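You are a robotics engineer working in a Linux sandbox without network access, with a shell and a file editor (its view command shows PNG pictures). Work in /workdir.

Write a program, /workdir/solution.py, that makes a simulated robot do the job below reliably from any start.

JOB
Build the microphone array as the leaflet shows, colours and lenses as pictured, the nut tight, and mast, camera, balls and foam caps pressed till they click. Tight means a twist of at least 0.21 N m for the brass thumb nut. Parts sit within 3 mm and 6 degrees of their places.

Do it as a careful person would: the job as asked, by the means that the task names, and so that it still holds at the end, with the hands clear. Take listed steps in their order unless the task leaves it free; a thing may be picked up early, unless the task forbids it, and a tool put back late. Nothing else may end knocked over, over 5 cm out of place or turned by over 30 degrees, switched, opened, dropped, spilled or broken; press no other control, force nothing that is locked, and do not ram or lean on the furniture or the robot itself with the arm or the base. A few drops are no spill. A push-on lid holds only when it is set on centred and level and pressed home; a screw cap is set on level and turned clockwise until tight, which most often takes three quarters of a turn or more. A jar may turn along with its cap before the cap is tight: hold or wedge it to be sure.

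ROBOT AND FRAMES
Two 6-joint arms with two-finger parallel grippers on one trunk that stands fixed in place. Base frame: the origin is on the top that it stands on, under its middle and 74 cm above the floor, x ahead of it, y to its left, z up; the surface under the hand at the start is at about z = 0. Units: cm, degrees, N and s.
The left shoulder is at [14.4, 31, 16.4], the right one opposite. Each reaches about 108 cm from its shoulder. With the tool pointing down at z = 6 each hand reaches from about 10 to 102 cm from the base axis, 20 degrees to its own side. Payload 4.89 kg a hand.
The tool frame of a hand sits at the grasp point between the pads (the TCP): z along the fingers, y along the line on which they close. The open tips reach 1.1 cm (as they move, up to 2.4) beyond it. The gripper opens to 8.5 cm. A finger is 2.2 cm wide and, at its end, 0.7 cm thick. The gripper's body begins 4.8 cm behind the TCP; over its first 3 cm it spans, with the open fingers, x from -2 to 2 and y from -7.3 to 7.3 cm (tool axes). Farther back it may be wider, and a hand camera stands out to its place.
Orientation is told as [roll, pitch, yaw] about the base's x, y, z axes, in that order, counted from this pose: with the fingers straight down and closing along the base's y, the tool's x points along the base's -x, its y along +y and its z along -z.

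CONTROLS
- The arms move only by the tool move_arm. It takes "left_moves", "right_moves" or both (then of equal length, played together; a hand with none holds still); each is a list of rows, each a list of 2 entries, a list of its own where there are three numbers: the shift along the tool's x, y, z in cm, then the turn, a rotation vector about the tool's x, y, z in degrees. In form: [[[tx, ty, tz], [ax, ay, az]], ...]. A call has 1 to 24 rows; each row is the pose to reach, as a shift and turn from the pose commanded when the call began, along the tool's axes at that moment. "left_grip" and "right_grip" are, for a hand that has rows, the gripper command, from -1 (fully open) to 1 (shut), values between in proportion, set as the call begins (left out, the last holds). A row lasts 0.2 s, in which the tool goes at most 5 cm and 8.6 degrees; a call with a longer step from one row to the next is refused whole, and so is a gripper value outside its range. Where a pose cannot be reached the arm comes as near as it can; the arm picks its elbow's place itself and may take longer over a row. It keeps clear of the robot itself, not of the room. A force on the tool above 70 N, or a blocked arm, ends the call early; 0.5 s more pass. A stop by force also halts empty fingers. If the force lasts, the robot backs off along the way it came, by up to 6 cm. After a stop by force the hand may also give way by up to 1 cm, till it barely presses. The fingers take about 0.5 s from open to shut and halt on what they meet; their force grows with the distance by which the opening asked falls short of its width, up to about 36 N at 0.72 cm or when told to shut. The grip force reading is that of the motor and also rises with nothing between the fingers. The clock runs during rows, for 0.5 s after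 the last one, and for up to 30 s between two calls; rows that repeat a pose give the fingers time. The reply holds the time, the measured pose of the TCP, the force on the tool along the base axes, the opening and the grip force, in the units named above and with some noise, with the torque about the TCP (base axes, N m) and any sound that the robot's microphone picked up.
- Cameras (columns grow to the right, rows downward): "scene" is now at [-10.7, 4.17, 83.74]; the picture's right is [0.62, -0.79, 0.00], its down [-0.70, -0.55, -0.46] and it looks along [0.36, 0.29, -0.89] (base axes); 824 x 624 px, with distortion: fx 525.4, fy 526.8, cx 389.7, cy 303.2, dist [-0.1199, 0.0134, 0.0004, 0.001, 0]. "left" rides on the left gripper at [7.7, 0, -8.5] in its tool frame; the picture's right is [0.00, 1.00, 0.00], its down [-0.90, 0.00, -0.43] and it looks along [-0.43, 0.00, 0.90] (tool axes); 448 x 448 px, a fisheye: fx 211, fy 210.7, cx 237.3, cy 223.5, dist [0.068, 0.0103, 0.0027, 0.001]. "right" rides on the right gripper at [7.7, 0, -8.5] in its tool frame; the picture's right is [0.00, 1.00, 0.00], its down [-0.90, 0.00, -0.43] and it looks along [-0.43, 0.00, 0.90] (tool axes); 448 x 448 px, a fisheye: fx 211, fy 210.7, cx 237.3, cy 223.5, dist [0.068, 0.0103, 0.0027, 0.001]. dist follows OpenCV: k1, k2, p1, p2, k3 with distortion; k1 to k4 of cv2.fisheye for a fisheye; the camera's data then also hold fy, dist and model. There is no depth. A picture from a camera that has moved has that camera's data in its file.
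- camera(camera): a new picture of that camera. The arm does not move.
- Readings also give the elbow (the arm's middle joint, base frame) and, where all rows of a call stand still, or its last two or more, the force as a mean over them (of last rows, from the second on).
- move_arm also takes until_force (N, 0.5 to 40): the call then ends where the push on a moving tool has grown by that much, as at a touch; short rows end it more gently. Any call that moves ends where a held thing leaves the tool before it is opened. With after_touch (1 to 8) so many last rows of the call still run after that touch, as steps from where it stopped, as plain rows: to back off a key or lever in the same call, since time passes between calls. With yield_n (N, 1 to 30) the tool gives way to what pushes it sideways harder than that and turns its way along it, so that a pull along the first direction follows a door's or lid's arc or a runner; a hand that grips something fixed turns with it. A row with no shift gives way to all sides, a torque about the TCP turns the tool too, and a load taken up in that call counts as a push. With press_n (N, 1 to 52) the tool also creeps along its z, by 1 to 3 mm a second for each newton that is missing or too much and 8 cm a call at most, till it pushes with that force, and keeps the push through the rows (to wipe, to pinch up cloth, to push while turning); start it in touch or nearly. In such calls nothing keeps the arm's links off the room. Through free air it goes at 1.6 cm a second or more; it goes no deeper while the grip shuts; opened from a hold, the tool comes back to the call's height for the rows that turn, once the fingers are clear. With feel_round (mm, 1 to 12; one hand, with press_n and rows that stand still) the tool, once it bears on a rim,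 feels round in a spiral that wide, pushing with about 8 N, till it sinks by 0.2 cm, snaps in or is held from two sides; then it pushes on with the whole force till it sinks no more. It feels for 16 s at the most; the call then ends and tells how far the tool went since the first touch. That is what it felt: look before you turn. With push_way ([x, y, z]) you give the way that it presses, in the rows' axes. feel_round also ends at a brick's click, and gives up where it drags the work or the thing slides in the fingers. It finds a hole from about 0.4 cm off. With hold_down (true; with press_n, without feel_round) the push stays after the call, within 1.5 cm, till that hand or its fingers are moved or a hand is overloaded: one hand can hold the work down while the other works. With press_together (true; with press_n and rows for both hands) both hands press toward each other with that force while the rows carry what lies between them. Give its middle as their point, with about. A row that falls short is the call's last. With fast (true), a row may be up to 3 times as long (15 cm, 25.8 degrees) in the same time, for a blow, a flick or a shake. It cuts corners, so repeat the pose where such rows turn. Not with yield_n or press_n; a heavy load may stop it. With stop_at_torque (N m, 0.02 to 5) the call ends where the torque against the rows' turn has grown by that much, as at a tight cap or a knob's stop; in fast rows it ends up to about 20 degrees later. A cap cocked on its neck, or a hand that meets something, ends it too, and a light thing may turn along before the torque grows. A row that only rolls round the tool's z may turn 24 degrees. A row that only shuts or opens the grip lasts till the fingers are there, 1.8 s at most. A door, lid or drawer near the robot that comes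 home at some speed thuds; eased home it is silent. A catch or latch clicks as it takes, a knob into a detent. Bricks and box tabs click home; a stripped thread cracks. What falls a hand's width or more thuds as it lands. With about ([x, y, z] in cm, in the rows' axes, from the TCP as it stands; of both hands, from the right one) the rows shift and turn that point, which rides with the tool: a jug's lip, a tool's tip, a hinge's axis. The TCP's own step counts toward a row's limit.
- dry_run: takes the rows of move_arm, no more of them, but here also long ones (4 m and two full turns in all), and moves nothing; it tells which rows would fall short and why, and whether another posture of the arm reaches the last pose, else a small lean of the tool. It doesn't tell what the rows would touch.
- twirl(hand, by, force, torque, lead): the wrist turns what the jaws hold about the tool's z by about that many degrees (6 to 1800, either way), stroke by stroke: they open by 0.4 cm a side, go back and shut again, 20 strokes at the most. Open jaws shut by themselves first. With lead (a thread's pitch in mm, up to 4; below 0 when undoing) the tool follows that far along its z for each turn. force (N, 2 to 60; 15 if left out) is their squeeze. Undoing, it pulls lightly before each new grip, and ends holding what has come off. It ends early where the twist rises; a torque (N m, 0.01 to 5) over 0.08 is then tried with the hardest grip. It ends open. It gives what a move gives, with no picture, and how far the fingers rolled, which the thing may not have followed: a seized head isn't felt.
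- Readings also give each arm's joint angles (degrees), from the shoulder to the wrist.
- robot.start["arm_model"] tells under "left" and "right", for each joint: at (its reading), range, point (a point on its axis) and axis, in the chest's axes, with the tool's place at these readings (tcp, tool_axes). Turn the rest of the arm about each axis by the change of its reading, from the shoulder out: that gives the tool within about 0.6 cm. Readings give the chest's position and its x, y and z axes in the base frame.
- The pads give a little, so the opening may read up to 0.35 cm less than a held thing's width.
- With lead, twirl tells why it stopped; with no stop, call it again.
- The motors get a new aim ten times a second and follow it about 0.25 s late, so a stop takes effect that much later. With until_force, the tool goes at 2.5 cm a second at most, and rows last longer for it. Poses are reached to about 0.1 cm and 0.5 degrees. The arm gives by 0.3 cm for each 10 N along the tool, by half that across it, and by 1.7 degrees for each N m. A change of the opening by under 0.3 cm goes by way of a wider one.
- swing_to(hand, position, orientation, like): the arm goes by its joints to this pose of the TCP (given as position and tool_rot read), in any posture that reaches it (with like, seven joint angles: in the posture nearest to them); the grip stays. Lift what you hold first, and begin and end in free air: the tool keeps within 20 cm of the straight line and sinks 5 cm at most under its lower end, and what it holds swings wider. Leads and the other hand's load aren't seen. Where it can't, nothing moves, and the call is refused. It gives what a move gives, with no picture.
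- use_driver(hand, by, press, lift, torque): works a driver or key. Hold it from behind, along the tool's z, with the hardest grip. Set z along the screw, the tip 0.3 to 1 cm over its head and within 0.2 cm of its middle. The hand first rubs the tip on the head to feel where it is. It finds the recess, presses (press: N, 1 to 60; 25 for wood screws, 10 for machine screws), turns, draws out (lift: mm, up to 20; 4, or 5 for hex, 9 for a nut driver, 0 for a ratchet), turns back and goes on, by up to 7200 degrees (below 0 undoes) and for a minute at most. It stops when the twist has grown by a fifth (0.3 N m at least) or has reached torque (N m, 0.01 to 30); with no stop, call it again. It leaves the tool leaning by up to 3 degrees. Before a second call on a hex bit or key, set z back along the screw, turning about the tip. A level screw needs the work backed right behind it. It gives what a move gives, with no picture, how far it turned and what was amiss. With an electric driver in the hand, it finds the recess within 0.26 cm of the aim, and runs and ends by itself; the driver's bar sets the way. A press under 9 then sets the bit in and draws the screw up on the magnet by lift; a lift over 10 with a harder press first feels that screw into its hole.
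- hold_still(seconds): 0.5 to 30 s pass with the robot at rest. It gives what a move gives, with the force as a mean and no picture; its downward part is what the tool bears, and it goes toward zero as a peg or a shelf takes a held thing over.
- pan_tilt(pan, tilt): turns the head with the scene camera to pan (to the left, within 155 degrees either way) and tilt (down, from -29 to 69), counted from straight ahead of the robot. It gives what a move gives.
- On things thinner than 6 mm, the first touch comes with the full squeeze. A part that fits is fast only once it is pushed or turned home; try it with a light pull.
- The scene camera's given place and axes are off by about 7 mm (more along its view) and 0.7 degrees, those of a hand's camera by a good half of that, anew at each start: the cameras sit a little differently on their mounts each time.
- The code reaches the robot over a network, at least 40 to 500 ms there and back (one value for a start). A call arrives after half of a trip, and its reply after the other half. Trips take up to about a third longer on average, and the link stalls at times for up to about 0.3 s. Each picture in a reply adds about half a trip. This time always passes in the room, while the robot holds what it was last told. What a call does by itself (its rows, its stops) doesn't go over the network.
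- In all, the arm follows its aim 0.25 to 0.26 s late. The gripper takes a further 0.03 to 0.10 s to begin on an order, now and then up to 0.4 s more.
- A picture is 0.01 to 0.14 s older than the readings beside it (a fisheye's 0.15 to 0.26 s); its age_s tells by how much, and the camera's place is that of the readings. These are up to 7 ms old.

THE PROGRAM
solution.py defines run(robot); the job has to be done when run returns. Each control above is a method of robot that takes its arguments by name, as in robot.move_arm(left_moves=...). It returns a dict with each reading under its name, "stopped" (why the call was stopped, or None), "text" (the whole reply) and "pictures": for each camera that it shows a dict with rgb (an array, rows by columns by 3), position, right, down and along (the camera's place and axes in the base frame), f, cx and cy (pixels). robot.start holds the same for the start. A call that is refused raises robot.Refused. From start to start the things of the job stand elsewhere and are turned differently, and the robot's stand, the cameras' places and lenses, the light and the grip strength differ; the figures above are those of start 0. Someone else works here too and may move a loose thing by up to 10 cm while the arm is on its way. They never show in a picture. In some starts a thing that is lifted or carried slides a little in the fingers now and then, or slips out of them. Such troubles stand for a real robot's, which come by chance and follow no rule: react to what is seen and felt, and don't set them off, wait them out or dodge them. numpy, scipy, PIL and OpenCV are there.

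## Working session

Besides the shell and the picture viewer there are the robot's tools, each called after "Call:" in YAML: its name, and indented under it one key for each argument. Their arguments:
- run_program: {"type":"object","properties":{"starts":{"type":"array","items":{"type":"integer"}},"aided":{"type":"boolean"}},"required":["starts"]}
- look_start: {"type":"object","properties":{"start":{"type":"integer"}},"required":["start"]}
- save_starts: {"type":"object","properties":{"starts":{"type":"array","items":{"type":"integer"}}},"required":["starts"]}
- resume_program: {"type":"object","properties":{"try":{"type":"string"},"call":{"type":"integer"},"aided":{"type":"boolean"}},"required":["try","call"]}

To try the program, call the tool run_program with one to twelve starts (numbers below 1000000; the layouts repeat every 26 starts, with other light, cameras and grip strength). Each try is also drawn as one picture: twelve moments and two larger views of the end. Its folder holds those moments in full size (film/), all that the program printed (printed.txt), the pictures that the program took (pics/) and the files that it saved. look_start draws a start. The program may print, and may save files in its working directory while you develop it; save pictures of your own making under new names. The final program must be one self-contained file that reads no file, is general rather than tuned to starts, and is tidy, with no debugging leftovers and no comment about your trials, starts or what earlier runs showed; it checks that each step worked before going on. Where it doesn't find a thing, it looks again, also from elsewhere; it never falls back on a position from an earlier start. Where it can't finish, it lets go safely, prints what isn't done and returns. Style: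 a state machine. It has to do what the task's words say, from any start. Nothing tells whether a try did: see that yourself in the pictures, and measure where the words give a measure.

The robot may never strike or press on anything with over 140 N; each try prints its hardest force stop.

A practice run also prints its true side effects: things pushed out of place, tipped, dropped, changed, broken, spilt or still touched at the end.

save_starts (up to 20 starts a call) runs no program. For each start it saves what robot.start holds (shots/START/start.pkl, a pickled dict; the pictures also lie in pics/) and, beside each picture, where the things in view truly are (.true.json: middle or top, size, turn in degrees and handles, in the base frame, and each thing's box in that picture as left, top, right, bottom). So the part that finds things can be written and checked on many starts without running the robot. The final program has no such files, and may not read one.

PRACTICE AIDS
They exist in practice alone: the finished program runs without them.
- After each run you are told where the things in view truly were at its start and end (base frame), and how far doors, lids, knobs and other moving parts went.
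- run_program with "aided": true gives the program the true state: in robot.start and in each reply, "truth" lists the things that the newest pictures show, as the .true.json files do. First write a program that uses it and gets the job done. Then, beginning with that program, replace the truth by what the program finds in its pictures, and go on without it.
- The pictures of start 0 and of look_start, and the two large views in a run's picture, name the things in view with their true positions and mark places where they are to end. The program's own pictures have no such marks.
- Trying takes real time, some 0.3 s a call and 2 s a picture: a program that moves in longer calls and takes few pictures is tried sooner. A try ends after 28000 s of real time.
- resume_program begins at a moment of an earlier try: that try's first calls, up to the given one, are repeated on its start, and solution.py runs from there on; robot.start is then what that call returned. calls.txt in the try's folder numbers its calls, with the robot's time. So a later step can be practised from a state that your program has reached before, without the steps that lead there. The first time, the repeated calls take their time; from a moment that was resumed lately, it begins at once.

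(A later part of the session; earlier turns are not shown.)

```bash
cd /workdir && cat src/00_head.py src/10_vision.py
```

```text
"""Builds the microphone array of the leaflet with two arms and their hand cameras."""

import dataclasses
import functools
import itertools

import cv2
import numpy as np
from scipy import ndimage, optimize
from scipy.spatial.transform import Rotation

# ---------------------------------------------------------------- poses

DOWN = np.diag([-1.0, 1.0, -1.0])
UP = np.array([0.0, 0.0, 1.0])


def turn(vector):
    """Rotation matrix of a rotation vector in degrees."""
    return Rotation.from_rotvec(vector, degrees=True).as_matrix()


def wrap(angle, period=360.0):
    return (angle + period / 2) % period - period / 2


def heading(angle):
    return np.array([np.cos(np.radians(angle)), np.sin(np.radians(angle)), 0.0])


def bearing(vector):
    return np.degrees(np.arctan2(vector[1], vector[0]))


def unit(vectors):
    return vectors / (np.linalg.norm(vectors, axis=-1, keepdims=True) + 1e-12)


class Pose:
    """A place in cm and a rotation matrix; a * b chains two poses."""

    def __init__(self, place=(0, 0, 0), axes=None):
        self.p = np.array(place, float)
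        self.R = np.eye(3) if axes is None else np.array(axes, float)

    def __mul__(self, other):
        return Pose(self.p + self.R @ other.p, self.R @ other.R)

    def inverse(self):
        return Pose(-self.R.T @ self.p, self.R.T)

    def apply(self, points):
        return np.asarray(points, float) @ self.R.T + self.p

    def shifted(self, shift):
        return Pose(self.p + shift, self.R)

    def nudged(self, change):
        """Shifted by change[:3] and turned about its own place by change[3:], in outer axes."""
        return Pose(self.p + change[:3], turn(change[3:]) @ self.R)

    def gap(self, other):
        """The change that nudges this pose onto the other."""
        return np.r_[other.p - self.p, Rotation.from_matrix(other.R @ self.R.T).as_rotvec(degrees=True)]

    @property
    def yaw(self):
        return np.degrees(np.arctan2(-self.R[0, 1], self.R[1, 1]))

    @property
    def tilt(self):
        return np.degrees(np.arccos(np.clip(self.R[2, 2], -1, 1)))


def standing(place, yaw=0.0):
    """Pose of an upright thing."""
    return Pose(place, turn([0, 0, yaw]))


def pointing_down(place, yaw=0.0, lean=0.0):
    """Pose of a tool with its fingers down; a positive lean, about the closing line, raises the camera's side."""
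    return Pose(place, turn([0, 0, yaw]) @ turn([0, lean, 0]) @ DOWN)


# ---------------------------------------------------------------- solids


class Box:
    """A box between two heights, turned about the vertical."""

    def __init__(self, length, width, low, high, at=(0, 0), yaw=0.0):
        self.pose = standing((at[0], at[1], (low + high) / 2), yaw)
        self.half = np.array([length, width, high - low]) / 2

    def holds(self, points, margin=0.0):
        return (np.abs((points - self.pose.p) @ self.pose.R) < self.half + margin).all(-1)

    def creases(self, spacing):
        points, tangents = [], []
        for axis in range(3):
            count = max(2, int(round(2 * self.half[axis] / spacing)))
            for signs in itertools.product((-1, 1), repeat=2):
                line = np.tile(np.insert(np.array(signs, float), axis, 0), (count, 1))
                line[:, axis] = (np.arange(count) + 0.5) / count * 1.8 - 0.9
                points.append(self.pose.apply(line * self.half))
                tangents.append(np.tile(self.pose.R[:, axis], (count, 1)))
        return np.concatenate(points), np.concatenate(tangents)

    def limbs(self, eye, spacing):
        return np.zeros((0, 3)), np.zeros((0, 3))


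class RoundedBox(Box):
    """An unturned box whose edges are rounded, so that only its outline shows."""

    def __init__(self, length, width, low, high, rounding):
        super().__init__(length, width, low, high)
        self.rounding, self.core = rounding, self.half - rounding

    def holds(self, points, margin=0.0):
        beyond = np.maximum(np.abs(points - self.pose.p) - self.core, 0)
        return np.linalg.norm(beyond, axis=-1) < self.rounding + margin

    def creases(self, spacing):
        return np.zeros((0, 3)), np.zeros((0, 3))

    def limbs(self, eye, spacing):
        points, tangents = super().creases(spacing)
        spine = np.clip(points - self.pose.p, -self.core, self.core)
        outward = np.sign(spine) * (1 - np.abs(tangents))
        normals = unit(np.cross(tangents, eye - points))
        normals *= np.sign((normals * outward).sum(1, keepdims=True))
        grazed = (normals * outward > -0.05).all(1)
        return (self.pose.p + spine + self.rounding * normals)[grazed], tangents[grazed]


class Lathe:
    """A solid of revolution from its (radius, height) corners, lowest first."""

    def __init__(self, corners, at=(0, 0)):
        self.radii, heights = np.array(corners, float).T
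        self.heights = heights + 1e-4 * np.arange(len(heights))
        self.middle = np.array([at[0], at[1], 0.0])

    def holds(self, points, margin=0.0):
        x, y, z = np.moveaxis(points - self.middle, -1, 0)
        within = (z > self.heights[0] - margin) & (z < self.heights[-1] + margin)
        return within & (np.hypot(x, y) < np.interp(z, self.heights, self.radii) + margin)

    def creases(self, spacing):
        points, tangents = [], []
        for radius, height in zip(self.radii, self.heights):
            count = max(10, int(round(2 * np.pi * radius / spacing)))
            angle = (np.arange(count) + 0.5) * 2 * np.pi / count
            points.append(np.c_[radius * np.cos(angle), radius * np.sin(angle), np.full(count, height)])
            tangents.append(np.c_[-np.sin(angle), np.cos(angle), np.zeros(count)])
        return np.concatenate(points) + self.middle, np.concatenate(tangents)

    def limbs(self, eye, spacing):
        x, y, z = eye - self.middle
        points, tangents = [np.zeros((0, 3))], [np.zeros((0, 3))]
        for r0, r1, h0, h1 in zip(self.radii, self.radii[1:], self.heights, self.heights[1:]):
            if h1 - h0 < 0.05:
                continue
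            cosine = (r0 + (r1 - r0) / (h1 - h0) * (z - h0)) / (np.hypot(x, y) + 1e-9)
            if abs(cosine) >= 1:
                continue
            count = max(1, int(round((h1 - h0) / spacing)))
            for angle in np.arctan2(y, x) + np.array([-1, 1]) * np.arccos(cosine):
                low, high = (np.array([r * np.cos(angle), r * np.sin(angle), h]) for r, h in ((r0, h0), (r1, h1)))
                points.append(low + np.outer((np.arange(count) + 0.5) / count, high - low))
                tangents.append(np.tile(unit(high - low), (count, 1)))
        return np.concatenate(points) + self.middle, np.concatenate(tangents)


class Sphere:
    def __init__(self, radius, height):
        self.radius, self.middle = radius, np.array([0.0, 0.0, height])

    def holds(self, points, margin=0.0):
        return np.linalg.norm(points - self.middle, axis=-1) < self.radius + margin

    def creases(self, spacing):
        return np.zeros((0, 3)), np.zeros((0, 3))

    def limbs(self, eye, spacing):
        way = eye - self.middle
        sine = self.radius / np.linalg.norm(way)
        first = unit(np.cross(way, [0.3, 0.5, 0.1]))
        second = np.cross(unit(way), first)
        angle = np.arange(0, 2 * np.pi, spacing / self.radius)[:, None]
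        ring = np.cos(angle) * first + np.sin(angle) * second
        points = self.middle + self.radius * (sine * unit(way) + np.sqrt(1 - sine**2) * ring)
        return points, np.cross(unit(way), ring)


def rod(diameter, low, high, at=(0, 0)):
    return Lathe([(diameter / 2, low), (diameter / 2, high)], at)


class Shape:
    """Solids less holes, with the edges that an eye can see of them."""

    def __init__(self, solids, holes=(), spacing=0.2):
        self.solids, self.holes, self.spacing = solids, holes, spacing
        lines = [piece.creases(spacing) for piece in (*solids, *holes)]
        points, tangents = (np.concatenate(part) for part in zip(*lines))
        outlines = [solid.limbs(eye, spacing)[0] for solid in solids for eye in 50 * np.eye(3)]
        self.hull = np.concatenate([points, *outlines])
        self.reach = np.linalg.norm(np.ptp(self.hull, axis=0))
        first = unit(np.cross(tangents, [0.13, 0.29, 0.95]))
        second = np.cross(tangents, first)
        angle = np.linspace(0, 2 * np.pi, 24, endpoint=False)[:, None, None]
        filled = self.holds(points + 0.04 * (np.cos(angle) * first + np.sin(angle) * second)).mean(0)
        self.sharp = (filled > 0.1) & (filled < 0.9) & (np.abs(filled - 0.5) > 0.03)
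        self.points, self.tangents = points, tangents

    def holds(self, points, margin=0.0):
        inside = np.zeros(points.shape[:-1], bool)
        for solid in self.solids:
            inside |= solid.holds(points, margin)
        for hole in self.holes:
            inside &= ~hole.holds(points, -margin + 1e-3)
        return inside

    def hides(self, points, eye, margin=-0.02):
        """Whether the shape lies between each point and the eye."""
        steps = np.geomspace(0.06, self.reach, 36)[:, None, None]
        return self.holds(points + steps * unit(eye - points), margin).any(0)

    def edges(self, eye):
        lines = [(self.points[self.sharp], self.tangents[self.sharp])]
        lines += [solid.limbs(eye, self.spacing) for solid in self.solids]
        points, tangents = (np.concatenate(part) for part in zip(*lines))
        seen = ~self.hides(points, eye) & (np.abs((tangents * unit(eye - points)).sum(1)) < 0.97)
        return points[seen], tangents[seen]


# ---------------------------------------------------------------- the gripper and its camera

FULL_OPENING = 8.5
LENS = np.array([7.7, 0.0, -8.5])


def tip_reach(opening):
    """How far the fingertips stand beyond the TCP."""
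    return np.sqrt(5.75**2 - (opening / 2 - 0.56) ** 2) - 3.3


def finger_blocks(opening):
    """Corners of convex blocks that enclose the fingers and their links, in the tool frame."""
    inner, tip = opening / 2, tip_reach(opening)
    blocks = []
    for side in (-1, 1):
        for half, outline in (
            (1.1, [(inner, tip), (inner + 0.7, tip), (inner + 1.3, tip - 3.3), (inner, tip - 3.8)]),
            (1.4, [(inner, tip - 3.6), (inner + 1.3, tip - 3.2), (inner + 3.2, tip - 4.8), (inner + 3.2, tip - 5.6)]),
            (2.0, [(inner, tip - 4.2), (inner + 1.3, tip - 4.2), (0.6, -8.0), (2.0, -8.0)]),
            (1.4, [(inner + 2.0, tip - 5.0), (inner + 3.2, tip - 5.0), (7.0, -8.8), (5.0, -8.8)]),
        ):
            blocks.append(np.array([(x, side * y, z) for x in (-half, half) for y, z in outline]))
    return blocks


class View:
    """A picture of a hand camera, with the camera's pose corrected by its measured mounting."""

    def __init__(self, picture, mounting, tool, opening):
        self.picture, self.opening = picture, opening
        axes = np.stack([picture["right"], picture["down"], picture["along"]], 1)
        self.told = Pose(picture["position"], Rotation.from_matrix(axes).as_matrix())
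        self.tool = tool
        self.focal = np.array([picture["f"], picture["fy"]])
        self.centre = np.array([picture["cx"], picture["cy"]])
        self.bend = np.r_[1.0, picture["dist"]][::-1]
        self.rgb = cv2.GaussianBlur(np.asarray(picture["rgb"], np.float32), (0, 0), 0.7)
        self.remount(mounting)

    def remount(self, mounting):
        self.camera = self.told * Pose().nudged(mounting)
        self.eye = self.camera.p
        self.__dict__.pop("clear", None)

    def project(self, points):
        local = (np.asarray(points, float) - self.eye) @ self.camera.R
        off_axis = np.hypot(local[..., 0], local[..., 1]) + 1e-9
        angle = np.arctan2(off_axis, local[..., 2])
        scale = angle * np.polyval(self.bend, angle**2) / off_axis
        return local[..., :2] * scale[..., None] * self.focal + self.centre

    def rays(self, pixels):
        offset = (np.asarray(pixels, float) - self.centre) / self.focal
        bent = np.linalg.norm(offset, axis=-1, keepdims=True) + 1e-9
        angles = np.linspace(0, 1.6, 400)
        angle = np.interp(bent, angles * np.polyval(self.bend, angles**2), angles)
        return np.concatenate([offset / bent * np.sin(angle), np.cos(angle)], -1) @ self.camera.R.T

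    def on_plane(self, pixels, height=0.0):
        rays = self.rays(pixels)
        return self.eye + rays * (height - self.eye[2]) / np.minimum(rays[..., 2:], -1e-3)

    @staticmethod
    def sample(image, pixels):
        """Values of an image at a two-dimensional array of pixels; zero outside of it."""
        return cv2.remap(image, pixels.astype(np.float32), None, cv2.INTER_LINEAR)

    def clear(self):
        """One where the picture shows the room, zero on the gripper and outside the lens."""
        mask = np.zeros(self.rgb.shape[:2], np.uint8)
        cv2.circle(mask, tuple(int(c) for c in self.centre), int(1.12 * self.focal[0]), 1, -1)
        mask[int(self.project(self.tool.apply([2.0, 0, -5.2]))[1]) :] = 0
        for block in finger_blocks(self.opening):
            between = (block[:, None] + block[None]).reshape(-1, 3) / 2
            outline = cv2.convexHull(self.project(self.tool.apply(between)).round().astype(np.int32))
            cv2.fillConvexPoly(mask, outline, 0)
        return cv2.erode(mask, np.ones((5, 5), np.uint8), borderValue=0).astype(np.float32)

    def tones(self):
        return Tones(self)

    def sees(self, points):
        return self.sample(self.clear, self.project(points)[None])[0] > 0.9


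def ramp(value, low, high):
    return np.clip((value - low) / (high - low), 0, 1).astype(np.float32)


class Tones:
    """For each pixel, how much it looks like the table or like one of the parts' colours.

    Colours are counted from the table's own, which takes out the camera's cast and exposure.
    """

    def __init__(self, view):
        logs = np.log(view.rgb + 6)
        light = logs.mean(-1)
        warm, green = logs[..., 0] - logs[..., 2], logs[..., 1] - (logs[..., 0] + logs[..., 2]) / 2
        usable = view.clear > 0
        table = usable & (warm > 0.25) & (warm < 1.1) & (light > np.percentile(light[usable], 95) - 0.7)
        if table.sum() < 500:
            table = usable
        self.light, self.warm, self.green = (x - np.median(x[table]) for x in (light, warm, green))
        off_colour = np.maximum(np.abs(self.warm - 0.03) / 0.27, np.abs(self.green) / 0.12)
        self.wood = ramp(off_colour, 1.2, 0.8) * ramp(self.light, -0.9, -0.7)


# ---------------------------------------------------------------- fitting shapes to pictures

SLIDE, SLIDE_TURN, ANY_WAY = (0, 1), (0, 1, 5), (0, 1, 2, 3, 4, 5)
PROBE_STEP = 0.5


class Probes:
    """Contrast across a shape's edges in one view, and how each edge moves with the shape."""

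    def __init__(self, view, shape, pose, span, screens=()):
        points, tangents = shape.edges(pose.inverse().apply(view.eye))
        points, tangents = pose.apply(points), tangents @ pose.R.T
        seen = view.sees(points) if len(points) else np.zeros(0, bool)
        for screen, place in screens:
            seen &= ~screen.hides(place.inverse().apply(points), place.inverse().apply(view.eye), 0.08)
        self.points, tangents = points[seen], tangents[seen]
        self.offsets = np.arange(-span, span + 0.01, PROBE_STEP)
        self.pixels = view.project(self.points)
        along = unit(view.project(self.points + 0.01 * tangents) - self.pixels)
        self.normals = along[:, ::-1] * [1, -1]
        moved = view.project(self.points + 0.01 * np.eye(3)[:, None]) - self.pixels
        by_shift = (moved * self.normals).sum(-1).T / 0.01
        self.rates = np.c_[by_shift, np.radians(np.cross(self.points - pose.p, by_shift))]
        self.contrast = np.zeros((0, len(self.offsets)))
        if len(self.points):
            stations = np.arange(-span - PROBE_STEP, span + PROBE_STEP + 0.01, PROBE_STEP)
            line = self.pixels[:, None] + stations[:, None] * self.normals[:, None]
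            colour = np.sqrt(sum(view.sample(view.rgb, line + s * along[:, None]) for s in (-1, 0, 1)) / 3 + 60)
            self.contrast = np.linalg.norm(colour[:, 2:] - colour[:, :-2], axis=-1) / (2 * PROBE_STEP)
            self.contrast *= view.sample(view.clear, line[:, 1:-1]) > 0.5

    def peaks(self):
        """Offset in pixels and strength of the edge nearest to each probe's middle."""
        level = self.contrast
        crest = (level[:, 1:-1] >= level[:, :-2]) & (level[:, 1:-1] > level[:, 2:])
        merit = crest * level[:, 1:-1] * np.exp(-((self.offsets[1:-1] / self.offsets[-1] * 1.5) ** 2))
        rows, best = np.arange(len(level)), merit.argmax(1) + 1
        before, top, after = (level[rows, best + step] for step in (-1, 0, 1))
        fine = np.clip(0.5 * (after - before) / np.maximum(2 * top - before - after, 1e-6), -0.5, 0.5)
        return self.offsets[best] + fine * PROBE_STEP, top * (merit.max(1) > 0)


@dataclasses.dataclass
class Fit:
    pose: Pose
    support: float
    count: int


def fit_shape(views, shape, pose, free, search=0.6, swing=0.0, screens=(), basis=None):
    """Move a shape until its edges lie on those in the views.

    free lists the shifts (0 to 2) and turns (3 to 5) that may change, counted along basis.
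    The first search covers that many cm and degrees. support is the share of edges that were met.
    """
    ways = np.kron(np.eye(2), np.eye(3) if basis is None else basis)[:, list(free)]
    if search:
        nearest = min(np.linalg.norm(view.eye - pose.p) for view in views)
        span = np.ceil(min(30, 240 * (1.5 * search + np.radians(swing) * shape.reach / 2) / nearest))
        probes = [Probes(view, shape, pose, span, screens) for view in views]
        contrast = np.concatenate([probe.contrast for probe in probes])
        if len(contrast) < 8:
            return Fit(pose, 0.0, 0)
        contrast = ndimage.gaussian_filter1d(np.tanh(contrast / 0.8), 1.0, axis=1)
        rates = np.concatenate([probe.rates for probe in probes]) @ ways
        limits = [search if index < 3 else swing for index in free]
        levels = max(3, min(25, int(6000 ** (1 / max(1, np.count_nonzero(limits))))) | 1)
        grid = np.array(list(itertools.product(*(np.linspace(-1, 1, levels) * l if l else [0] for l in limits))))
        pick = np.arange(0, len(rates), 1 + len(rates) // 500)
        column = np.clip(np.rint((grid @ rates[pick].T + span) / PROBE_STEP), 0, contrast.shape[1] - 1).astype(int)
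        pose = pose.nudged(ways @ grid[contrast[pick, column].sum(1).argmax()])
    support, count = 0.0, 0
    for span, scatter in ((3.5, 1.5), (2.5, 0.9), (2.0, 0.7), (2.0, 0.7)):
        probes = [Probes(view, shape, pose, span, screens) for view in views]
        count = sum(len(probe.points) for probe in probes)
        if count < 8:
            return Fit(pose, 0.0, count)
        offsets, strength = (np.concatenate(part) for part in zip(*(p.peaks() for p in probes if len(p.points))))
        rates = np.concatenate([probe.rates for probe in probes]) @ ways
        stiffness = np.diag([4.0 if index < 3 else 0.02 for index in free])
        change = np.zeros(len(free))
        for _ in range(5):
            miss = offsets - rates @ change
            weight = np.tanh(strength / 0.6) ** 2 / (1 + (miss / scatter) ** 2) ** 2
            change = np.linalg.solve((rates.T * weight) @ rates + stiffness, (rates.T * weight) @ offsets)
        pose = pose.nudged(ways @ change)
        support = float(np.mean((strength > 0.15) & (np.abs(miss) < 1.0)))
    return Fit(pose, support, count)
```

```bash
cd /workdir && cat src/20_calib.py src/30_shapes.py src/40_arm.py
```

```text
# ---------------------------------------------------------------- calibrating a hand camera on the table's grain


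def grid_points(corner, shape, cell, height=0.0):
    """Points of a level grid whose rows run along x and whose columns run along y."""
    x, y = np.meshgrid(np.arange(shape[0]), np.arange(shape[1]), indexing="ij")
    return np.stack([corner[0] + x * cell, corner[1] + y * cell, np.full(x.shape, height)], -1)


def grain_matches(views, span):
    """Pairs of pixels, in two views each, that show the same patch of the table."""
    cell, half = 0.125, 18
    eyes = np.array([view.eye[:2] for view in views])
    corner = eyes.min(0) - 14
    points = grid_points(corner, ((np.ptp(eyes, axis=0) + 28) / cell).astype(int), cell)
    maps = []
    for view in views:
        pixels = view.project(points)
        grey = np.log(view.sample(view.rgb, pixels)[..., 1:].sum(-1) + 10)
        grain = cv2.GaussianBlur(grey, (0, 0), 0.8) - cv2.GaussianBlur(grey, (0, 0), 5)
        bare = (view.sample(view.tones.wood * view.clear, pixels) > 0.5).astype(np.uint8)
        bare &= np.linalg.norm(points[..., :2] - view.eye[:2], axis=-1) < 1.1 * view.eye[2]
        maps.append((grain, cv2.erode(bare, np.ones((2 * half + 7,) * 2, np.uint8), borderValue=0)))
    matches, wide = [], half + span
    for first, second in itertools.combinations(range(len(views)), 2):
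        shared = (maps[first][1] & maps[second][1])[wide:-wide:half, wide:-wide:half]
        spots = np.argwhere(shared) * half + wide
        for row, col in spots[:: 1 + len(spots) // 60]:
            patch = maps[first][0][row - half : row + half + 1, col - half : col + half + 1]
            area = maps[second][0][row - wide : row + wide + 1, col - wide : col + wide + 1]
            likeness = cv2.matchTemplate(area, patch, cv2.TM_CCOEFF_NORMED)
            peak = np.array(np.unravel_index(likeness.argmax(), likeness.shape))
            if likeness.max() < 0.55 or peak.min() < 1 or peak.max() > 2 * span - 1:
                continue
            c = likeness[peak[0] - 1 : peak[0] + 2, peak[1] - 1 : peak[1] + 2].astype(float)
            skew = (c[0, 2] + c[2, 0] - c[0, 0] - c[2, 2]) / 4
            curve = np.array([[2 * c[1, 1] - c[0, 1] - c[2, 1], skew], [skew, 2 * c[1, 1] - c[1, 0] - c[1, 2]]])
            if np.linalg.det(curve) < 1e-9:
                continue
            fine = np.linalg.solve(curve, [c[2, 1] - c[0, 1], c[1, 2] - c[1, 0]]) / 2
            if np.abs(fine).max() < 1.5:
                spot = points[row, col]
                twin = spot + np.r_[(peak - span + fine) * cell, 0]
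                trust = np.linalg.cholesky(curve / np.trace(curve)).T
                matches.append(((first, second), (views[first].project(spot), views[second].project(twin)), trust))
    return matches


def calibrate(views, mounting):
    """The mounting error under which the table looks the same in all views, and the misfit left in cm."""
    misfit = np.inf
    for span, scatter in ((13, 0.08), (6, 0.03), (3, 0.02)):
        for view in views:
            view.remount(mounting)
        matches = grain_matches(views, span)
        if len(matches) < 40:
            return mounting, np.inf
        which, pixels, trust = (np.array(part) for part in zip(*matches))
        local = views[0].rays(pixels) @ views[0].camera.R

        def misses(guess):
            cameras = [view.told * Pose().nudged(guess) for view in views]
            eyes = np.array([camera.p for camera in cameras])[which]
            rays = np.einsum("nkij,nkj->nki", np.array([camera.R for camera in cameras])[which], local)
            spots = eyes[..., :2] - rays[..., :2] * eyes[..., 2:] / rays[..., 2:]
            return np.r_[np.einsum("nij,nj->ni", trust, spots[:, 0] - spots[:, 1]).ravel(), 0.01 * guess]

        solved = optimize.least_squares(misses, mounting, loss="cauchy", f_scale=scatter)
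        mounting, misfit = solved.x, float(np.median(np.linalg.norm(solved.fun[:-6].reshape(-1, 2), axis=1)))
    for view in views:
        view.remount(mounting)
    return mounting, misfit


# ---------------------------------------------------------------- the kit

PLATE_TOP = 1.2
POSTS = (((-6.0, 0.0), 3.2), ((6.0, 0.0), 4.6), ((0.0, 6.0), 6.0))
SHOE = (0.0, -5.55)
RINGS = {"red": (-6.58, -6.58), "yellow": (6.58, -6.58), "green": (6.58, 6.58), "blue": (-6.58, 6.58)}

BASE = Shape(
    [
        Box(15, 15, 0, PLATE_TOP),
        Box(3.2, 3.2, PLATE_TOP, 3.4),
        Box(4.0, 2.2, PLATE_TOP, 1.65, SHOE),
        Box(1.55, 0.9, 1.65, 2.4, SHOE),
        *(rod(1.0, PLATE_TOP, top, at) for at, top in POSTS),
        *(rod(0.4, top, top + 0.65, at) for at, top in POSTS),
    ],
    [Box(2.2, 2.2, PLATE_TOP, 3.4)],
    spacing=0.3,
)
CAMERA = Shape([Box(3.2, 2.1, 0, 0.7), RoundedBox(4.75, 2.2, 0.85, 3.4, 0.25), Box(4.15, 0.2, 1.1, 3.1, (0, -1.03))])
BALL = Shape([rod(1.3, 0, 1.1), Sphere(0.95, 1.75)], spacing=0.12)
MAST = Shape([Box(2, 2, 0, 8.45), Box(1.42, 1.42, 8.45, 9.15), rod(0.76, 9.15, 10.55)])
CROSS = Shape(
    [Box(4.2, 4.2, 0, 0.8), *(Box(16, 1.8, 0, 0.8, yaw=yaw) for yaw in (-45, 45))]
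    + [rod(3.34, 0, 0.8, at) for at in RINGS.values()],
    [Box(1.5, 1.5, 0, 0.8)] + [rod(2.3, 0, 0.8, at) for at in RINGS.values()],
    spacing=0.3,
)
NUT = Shape([Lathe([(0.95, 0), (0.95, 0.55), (1.47, 0.55), (1.47, 1.5)])], [rod(1.1, 0, 1.5)], spacing=0.15)
MOUNT = Shape([Lathe([(1.0, 0), (1.11, 0.2), (1.11, 0.9), (1.5, 0.9), (1.5, 1.8)])], [rod(1.48, 0, 1.8)], spacing=0.15)
MIC_HEAD = Shape([Lathe([(1.09, 2.9), (1.09, 4.2), (0.69, 4.2), (0.69, 6.2)])], spacing=0.15)
MIC = Shape([rod(1.38, 0, 2.9), *MIC_HEAD.solids], spacing=0.15)
CAP = Shape([rod(2.82, 0, 2.33), Sphere(1.42, 2.33)], spacing=0.15)


# ---------------------------------------------------------------- the arms

STILL = [[0.0, 0.0, 0.0], [0.0, 0.0, 0.0]]
UPPER_ARM, FOREARM, SIDESTEP, WRIST_BACK, WRIST_UP = 42.5, 39.2, 13.4, 10.0, 24.2
ROWS_PER_CALL = 24


class Trouble(Exception):
    """A step did not work out."""


@dataclasses.dataclass
class Posture:
    """Where an arm's joints are for a pose of its tool; swivel and roll are its first and last angle."""

    swivel: float
    roll: float
    stretch: float
    shoulder: np.ndarray
    elbow: np.ndarray
    wrist: list
    across: np.ndarray


class Arm:
    """One arm: moves counted from its measured pose, the gripper and the hand camera."""

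    def __init__(self, robot, side, readings):
        self.robot, self.side, self.readings = robot, side, readings
        self.sign = 1 if side == "right" else -1
        self.shoulder = np.add(readings["arm_model"][side]["point"][0], readings["chest position"])
        self.mounting = np.zeros(6)

    def reading(self, name):
        return self.readings[f"{self.side}_{name}"]

    @property
    def pose(self):
        angles = Rotation.from_euler("xyz", self.reading("tool_rot"), degrees=True)
        return Pose(self.reading("position"), angles.as_matrix() @ DOWN)

    @property
    def opening(self):
        return self.reading("grip_width")

    @property
    def force(self):
        return np.array(self.reading("contact_force"), float)

    def posture(self, tool):
        top = tool.apply([0, 0, -WRIST_UP])
        radius = max(np.linalg.norm((top - self.shoulder)[:2]), SIDESTEP)
        swivel = bearing(top - self.shoulder) - self.sign * np.degrees(np.arcsin(SIDESTEP / radius))
        across = self.sign * heading(swivel + 90)
        outward = unit(np.cross(tool.R[:, 2], heading(swivel + 90)))
        back = top - WRIST_BACK * outward
        first = back - SIDESTEP * across
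        stretch = np.linalg.norm(first - self.shoulder)
        way = (first - self.shoulder) / stretch
        along = np.clip((UPPER_ARM**2 - FOREARM**2 + stretch**2) / (2 * stretch), 0, UPPER_ARM)
        elbow = self.shoulder + along * way + np.sqrt(UPPER_ARM**2 - along**2) * np.cross(way, heading(swivel + 90))
        roll = np.degrees(np.arctan2(outward @ tool.R[:, 1], -outward @ tool.R[:, 0]))
        return Posture(swivel, roll, stretch, self.shoulder, elbow, [first, back, top], across)

    def sweep(self, start, goal, bulge=0.0):
        """Poses from start to goal, round the arm's own axis and within the range of its last joint."""
        first, last = self.posture(start), self.posture(goal)
        spin = (last.swivel - first.swivel) - (last.roll - first.roll)
        rest = Pose(axes=start.R).gap(Pose(axes=turn([0, 0, -spin]) @ goal.R))[3:]
        ends = np.array([pose.p - self.shoulder for pose in (start, goal)])
        polar = np.c_[np.hypot(ends[:, 0], ends[:, 1]), bearing(ends.T), ends[:, 2]]

        def at(share):
            radius, angle, height = polar[0] + share * (polar[1] - polar[0])
            place = self.shoulder + (radius + bulge * np.sin(np.pi * share)) * heading(angle) + height * UP
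            return Pose(place, turn([0, 0, share * spin]) @ turn(share * rest) @ start.R)

        samples = np.array([at(share).p for share in np.linspace(0, 1, 21)])
        length = 20 * np.linalg.norm(np.diff(samples, axis=0), axis=1).max()
        count = max(1, int(np.ceil(max(length / 4.2, (abs(spin) + np.linalg.norm(rest)) / 7.5))))
        shares = np.r_[0.5, np.arange(1.5, count), count] / count
        return [at(share) for share in shares]

    def call(self, control, **arguments):
        reply = getattr(self.robot, control)(**arguments)
        self.readings.update(reply)
        return reply

    def play(self, rows, opening=None, **options):
        options[f"{self.side}_moves"] = rows
        if opening is not None:
            options[f"{self.side}_grip"] = float(np.clip(1 - 2 * opening / FULL_OPENING, -1, 1))
        return self.call("move_arm", **options)

    def row(self, goal):
        return np.reshape(Pose().gap(self.pose.inverse() * goal), (2, 3)).tolist()

    def follow(self, path, opening=None, **options):
        """Pass through the poses in calls of even length; the reply of the last call made."""
        for piece in np.array_split(np.array(path, object), -(-len(path) // (ROWS_PER_CALL - 6))):
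            reply = self.play([self.row(pose) for pose in piece], opening, **options)
            if reply["stopped"] or "out of reach" in reply["text"]:
                break
        return reply

    def line(self, goal, step):
        """Rows along the straight way to a pose, gently begun and ended."""
        shift, twist = np.array(self.row(goal))
        count = int(np.ceil(max(np.linalg.norm(shift) / step, np.linalg.norm(twist) / 8.0, 1e-6)))
        shares = np.arange(1, count + 1) / count
        if count > 2:
            shares = np.r_[0.5, np.arange(1.5, count), count] / count
        return [[(shift * share).tolist(), (twist * share).tolist()] for share in shares]

    def go(self, goal, step=4.5, opening=None, **options):
        while True:
            rows = self.line(goal, step)
            reply = self.play(rows[:ROWS_PER_CALL], opening, **options)
            if len(rows) <= ROWS_PER_CALL or reply["stopped"] or "out of reach" in reply["text"]:
                return reply

    def shift(self, shift, step=2.0, **options):
        """Move straight without correcting the tool's turn."""
        return self.go(self.pose.shifted(shift), step, **options)

    def align(self, goal, slack=0.04):
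        """Take out what is left between the measured pose and the goal."""
        for _ in range(4):
            gap = self.pose.gap(goal)
            if np.linalg.norm(gap[:3]) < slack and np.linalg.norm(gap[3:]) < 0.3:
                break
            self.play(self.line(goal, 1.0) + [self.row(goal)] * 2)

    def set_opening(self, opening):
        return self.play([STILL], opening)

    def rest(self, seconds=0.6):
        return self.call("hold_still", seconds=seconds)

    def look(self):
        self.rest()
        picture = self.call("camera", camera=self.side)["pictures"][self.side]
        return View(picture, self.mounting, self.pose, self.opening)
```

```bash
cd /workdir && cat dev/dbg.py dev/hop.py dev/e12.py dev/trial.py dev/use.py dev/show.py dev/layouts.py; ls runs
```

```text
import pickle
_LOG=[]
_look=Arm.look
def _look2(self):
    v=_look(self)
    rec=dict(side=self.side,pic=v.picture,mount=self.mounting.copy(),tool=(v.tool.p,v.tool.R),opening=v.opening,t=self.readings['t'],truth=self.readings.get('truth'))
    _LOG.append(1); v.n=len(_LOG)-1
    rec['pic']=dict(rec['pic']); rec['pic']['rgb']=cv2.imencode('.jpg',np.ascontiguousarray(rec['pic']['rgb']),[1,97,cv2.IMWRITE_JPEG_SAMPLING_FACTOR,cv2.IMWRITE_JPEG_SAMPLING_FACTOR_444])[1]
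    with open('views.pkl','ab') as f: pickle.dump(rec,f)
    return v
Arm.look=_look2
np.set_printoptions(precision=2,suppress=True,linewidth=200)
def say(a,tag=''):
    l=a.readings; h=a.side
    extra=[x for x in l['text'].split('\n') if not x.startswith(('left_','right_','chest','head','t:','left joints','right joints','pictures','truth'))]
    print(f"[{len(_LOG)}]",tag,'t',l['t'],l[h+'_position'],l[h+'_tool_rot'],'F',l[h+'_contact_force'],'M',l[h+'_moment'],'w',l[h+'_grip_width'],l[h+'_finger_force'],extra)
def ps(p): return f"{p.p} yaw {p.yaw:.2f} tilt {p.tilt:.2f}"
def truth(a,*names):
    for t in a.readings.get('truth') or []:
        if any(n in t['name'] for n in names): print('    TRUTH',t['name'],t['centre'],t['yaw'],t['tilt'],t['foot_top_z'])
def hop(A,x,y,z,yaw,h=0):
    g=pointing_down([x,y,z],yaw); h=max(h,z,A.pose.p[2])
    up=lambda p:Pose([*p.p[:2],h],p.R)
    path=A.sweep(A.pose,up(A.pose))*int(h>A.pose.p[2]+0.5)+A.sweep(up(A.pose),up(g))+A.sweep(up(g),g)*int(h>z+0.5)
    r=A.follow(path)
    if r['stopped'] or 'out of reach' in r['text']: say(A,'TROUBLE %s'%[x,y,z,yaw])
def run(robot):
    rd=dict(robot.start); L,R=Arm(robot,'left',rd),Arm(robot,'right',rd)
    L.shift([0,0,36-L.pose.p[2]],4); hop(R,30,-55,48,0)
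    for p in ((44,62,33,150),(32,62,22,20),(32,79,22,0),(28,74,22,160),(22,76,22,90),(12,78,22,60),(20,76,22,-40)):
        hop(L,*p); L.look()
    hop(L,34,45,34,0)
    for p in ((50,-10,24,0),(46,-14,14,-90),(44,-12,16,110),(52,-12,12,0)):
        hop(L,*p); L.look()
    hop(L,34,5,45,-30); hop(L,12,8,64,-55)
    for p in ((52,-14,24,0),(46,-14,14,-90),(44,-12,16,170),(52,-10,13,80),(34,0,22,0),(22,4,22,30),(32,18,22,0),(22,20,22,100),(20,26,22,160),(31,34,22,0),(28,38,22,-80),(42,20,33,180)):
        if p[2]==33: hop(R,32,18,22,0)
        hop(R,*p); R.look()
    R.set_opening(0); R.rest(); R.rest(); print('grip',R.reading('finger_force'))
ML=np.array([0.40,0.03,-0.10,-0.44,-0.30,0.19]); MR=np.array([-0.44,-0.05,-0.13,-0.28,-0.04,0.14])
def arms(robot):
    rd=dict(robot.start); L,R=Arm(robot,'left',rd),Arm(robot,'right',rd); L.mounting,R.mounting=ML,MR
    return L,R
def over(A,p,yaw,z=22,**k):
    A.go(Pose([*A.pose.p[:2],max(z,A.pose.p[2])],A.pose.R)); g=pointing_down([p[0],p[1],z],yaw)
    if abs(wrap(yaw-A.pose.yaw))>100: A.go(pointing_down(A.pose.p,(yaw+A.pose.yaw)/2))
    A.go(g,**k)
def pick(A,shape,pose,width,tipz,yaw,free=SLIDE,rel=None,margin=1.6,z=22,hover=4):
    zz=pose.p[2]+tipz+tip_reach(width)
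    over(A,pose.p,yaw,z=z,opening=width+margin); A.go(pointing_down([*pose.p[:2],zz+hover],yaw))
    v=A.look(); f=fit_shape([v],shape,pose,free,0.5,4); print('seen',ps(f.pose),f.support,'view',v.n); pose=f.pose
    if rel is not None: yaw=pose.yaw+rel
    g=pointing_down([*pose.p[:2],zz],yaw); A.align(g.shifted([0,0,hover])); A.go(g,1.0,until_force=8); A.align(g); say(A,'at grasp')
    A.set_opening(0); say(A,'gripped')
    v=A.look(); f=fit_shape([v],shape,pose,free,0.3,2); hold=A.pose.inverse()*f.pose; print('hold',hold.p,f.support,'view',v.n)
    A.shift([0,0,4],1.0); say(A,'lifted'); v=A.look()
    f=fit_shape([v],shape,A.pose*hold,(0,2,4),0.3,2,basis=A.pose.R); print('hold2',(A.pose*hold).gap(f.pose),f.support,'view',v.n)
    return hold
def probe(A,seat,hold,start,n,dz=0.1,fmax=40):
    g=seat*hold.inverse(); A.go(g.shifted([0,0,start+1.0]),2); A.align(g.shifted([0,0,start])); v=A.look(); say(A,'above')
    for i in range(n):
        A.play([[[0,0,dz],[0,0,0]]]*3); print('   h %.2f'%((A.pose*hold).p[2]-seat.p[2]),(A.pose*hold).p[:2]-seat.p[:2],end=' '); say(A)
        if A.force[2]>fmax: break
    A.look()
def release(A,width):
    A.shift([0,0,max(0,A.force[2]-3)*0.03]); say(A,'eased')
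    A.set_opening(width+1.2); A.shift([0,0,5],1.5); A.look()
def seebase(A,shape,pose,yaws,z=17,free=SLIDE_TURN):
    vs=[]
    for y in yaws:
        over(A,pose.p+5*heading(y),y,z=z,opening=8.5); vs.append(A.look())
    f=fit_shape(vs,shape,pose,free,0.6,3); print('fit',ps(f.pose),f.support,[ps(fit_shape([v],shape,f.pose,SLIDE_TURN,0).pose) for v in vs]); return f.pose
import sys,glob,pickle,json,time
sys.path.insert(0,'/workdir')
for f in sorted(glob.glob('/workdir/src/*.py')): exec(compile(open(f).read(),f,'exec'))
from dev.show import mont
np.set_printoptions(precision=2,suppress=True,linewidth=200)
def oldviews(run,idx,mount=np.zeros(6)):
    log=pickle.load(open(glob.glob(f'/workdir/runs/{run:03d}_*/log.pkl')[0],'rb'))
    if idx is None: idx=range(len(log))
    return [View(log[i][2],mount,Pose(*log[i][3]),log[i][4]) for i in idx]
def overlay(v,items,centre=None,r=45,size=448,g=0.7,flip=False,screens=()):
    if centre is None:
        sh,po=items[0]; centre=po.apply((sh.hull.min(0)+sh.hull.max(0))/2)
    c=v.project(centre); k=size/(2*r)
    M=np.array([[k,0,size/2-k*c[0]],[0,k,size/2-k*c[1]]])
    im=cv2.warpAffine(np.ascontiguousarray(v.picture['rgb']),M,(size,size),flags=cv2.INTER_CUBIC)
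    im=(255*(im/255.)**g).astype(np.uint8)
    for sh,po in items:
        pr=Probes(v,sh,po,2,screens)
        for u in pr.pixels@M[:,:2].T+M[:,2]: cv2.circle(im,(int(u[0]*4),int(u[1]*4)),5,(255,0,0),-1,cv2.LINE_AA,2)
    return im[::-1,::-1] if flip else im
def views(run):
    out=[]
    with open(glob.glob(f'/workdir/runs/{run:03d}_*/views.pkl' if isinstance(run,int) else f'/workdir/runs/{run[0]:03d}_start{run[1]}/views.pkl')[0],'rb') as f:
        while True:
            try: r=pickle.load(f)
            except EOFError: break
            out.append(r)
    return out
def mk(r,mount=None):
    p=dict(r['pic']); p['rgb']=cv2.imdecode(p['rgb'],1)
    v=View(p,r['mount'] if mount is None else mount,Pose(*r['tool']),r['opening']); v.rec=r; return v
def raw(r,n=None,size=448):
    im=cv2.imdecode(r['pic']['rgb'],1)
    if size!=448: im=cv2.resize(im,(size,size),interpolation=cv2.INTER_AREA)
    if n is not None: cv2.putText(im,str(n),(2,16),0,0.55,(255,255,0),2)
    return im
def sheet(run,idx=None,n=6,size=300,g=0.75):
    V=views(run); idx=range(len(V)) if idx is None else idx
    mont([raw(V[i],i,size) for i in idx if i<len(V)],n,g=g)
import sys; sys.path.insert(0,'/workdir')
from dev.lib import *
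def mont(ims,n,out='/workdir/m.png',g=1.0):
    ims=[np.ascontiguousarray(i[:,:,::-1]) for i in ims]
    h=max(i.shape[0] for i in ims); w=max(i.shape[1] for i in ims)
    ims=[cv2.copyMakeBorder(i,0,h-i.shape[0],0,w-i.shape[1],cv2.BORDER_CONSTANT) for i in ims]
    while len(ims)%n: ims.append(ims[0]*0)
    m=np.vstack([np.hstack(ims[i:i+n]) for i in range(0,len(ims),n)])
    if g!=1: m=(255*(m/255.)**g).astype(np.uint8)
    cv2.imwrite(out,m)
import json,glob,numpy as np,cv2,pickle
def layout(n):
    out=[]
    for f in glob.glob(f'/workdir/shots/{n%26}/pics/*.true.json'):
        for t in json.load(open(f))['things']:
            if not any(o['name']==t['name'] and np.hypot(*(np.array(o['centre'])-t['centre'])[:2])<0.5 for o in out): out.append(t)
    return out
if __name__=='__main__':
    ims=[]
    for n in range(26):
        im=np.full((300,330,3),235,np.uint8); P=lambda x,y:(int(270-3*y),int(240-3*x))
        cv2.circle(im,P(6,42),22,(90,90,90),-1); cv2.circle(im,P(6,42),63,(150,150,150),1); cv2.circle(im,P(0,0),18,(90,90,90),-1)
        L=layout(n); cnt={}
        for t in L:
            x,y,z=t['centre']; nm=t['name']; k=nm.split()[-1]; cnt[k]=cnt.get(k,0)+1
            col={'base':(60,60,60),'cross':(255,150,0),'mount':(160,0,160),'cap':(0,0,0),'ball':(0,160,255),'mast':(0,0,255),'nut':(0,200,200),'camera':(0,150,0),'microphone':(255,0,0)}.get(k,(200,200,200))
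            box=cv2.boxPoints(((x,y),tuple(t['size'][:2]),t['yaw']))
            cv2.polylines(im,[np.array([P(*b) for b in box])],True,col,1 if k in('base','cross') else 2)
        cv2.putText(im,str(n),(3,15),0,0.5,(0,0,0),1); cv2.rectangle(im,(0,0),(329,299),(0,0,0),1); ims.append(im)
        g=lambda k:[(t['centre'][:2],round(float(np.hypot(t['centre'][0]-6,t['centre'][1]-42)),1)) for t in L if t['name'].endswith(k)]
        print(n,cnt.get('mount'),cnt.get('cap'),cnt.get('ball'),'mast',g('mast'),'cross',g('cross'),'nut',g('nut'),'cam',g('camera'),'base',g('base'), set(t['name'] for t in L if t['name'].split()[-1] not in ('base','cross','mount','cap','ball','mast','nut','camera','microphone')))
    while len(ims)%6: ims.append(ims[0]*0)
    cv2.imwrite('/workdir/m.png',np.vstack([np.hstack(ims[i:i+6]) for i in range(0,len(ims),6)]))
002_start1
004_start0
005_start0
006_start0
007_start0
008_start0
009_start0
010_start0
011_start0
012_start0
013_start0
014_start0
015_start0
016_start0
016_start1
016_start11
016_start8
017_start11
017_start8
018_start11
019_start11
020_start10
020_start12
020_start13
020_start14
020_start2
020_start3
020_start4
020_start5
020_start6
020_start7
020_start9
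021_start15
021_start16
021_start17
021_start18
021_start19
021_start20
021_start21
021_start22
021_start23
021_start24
021_start25
```

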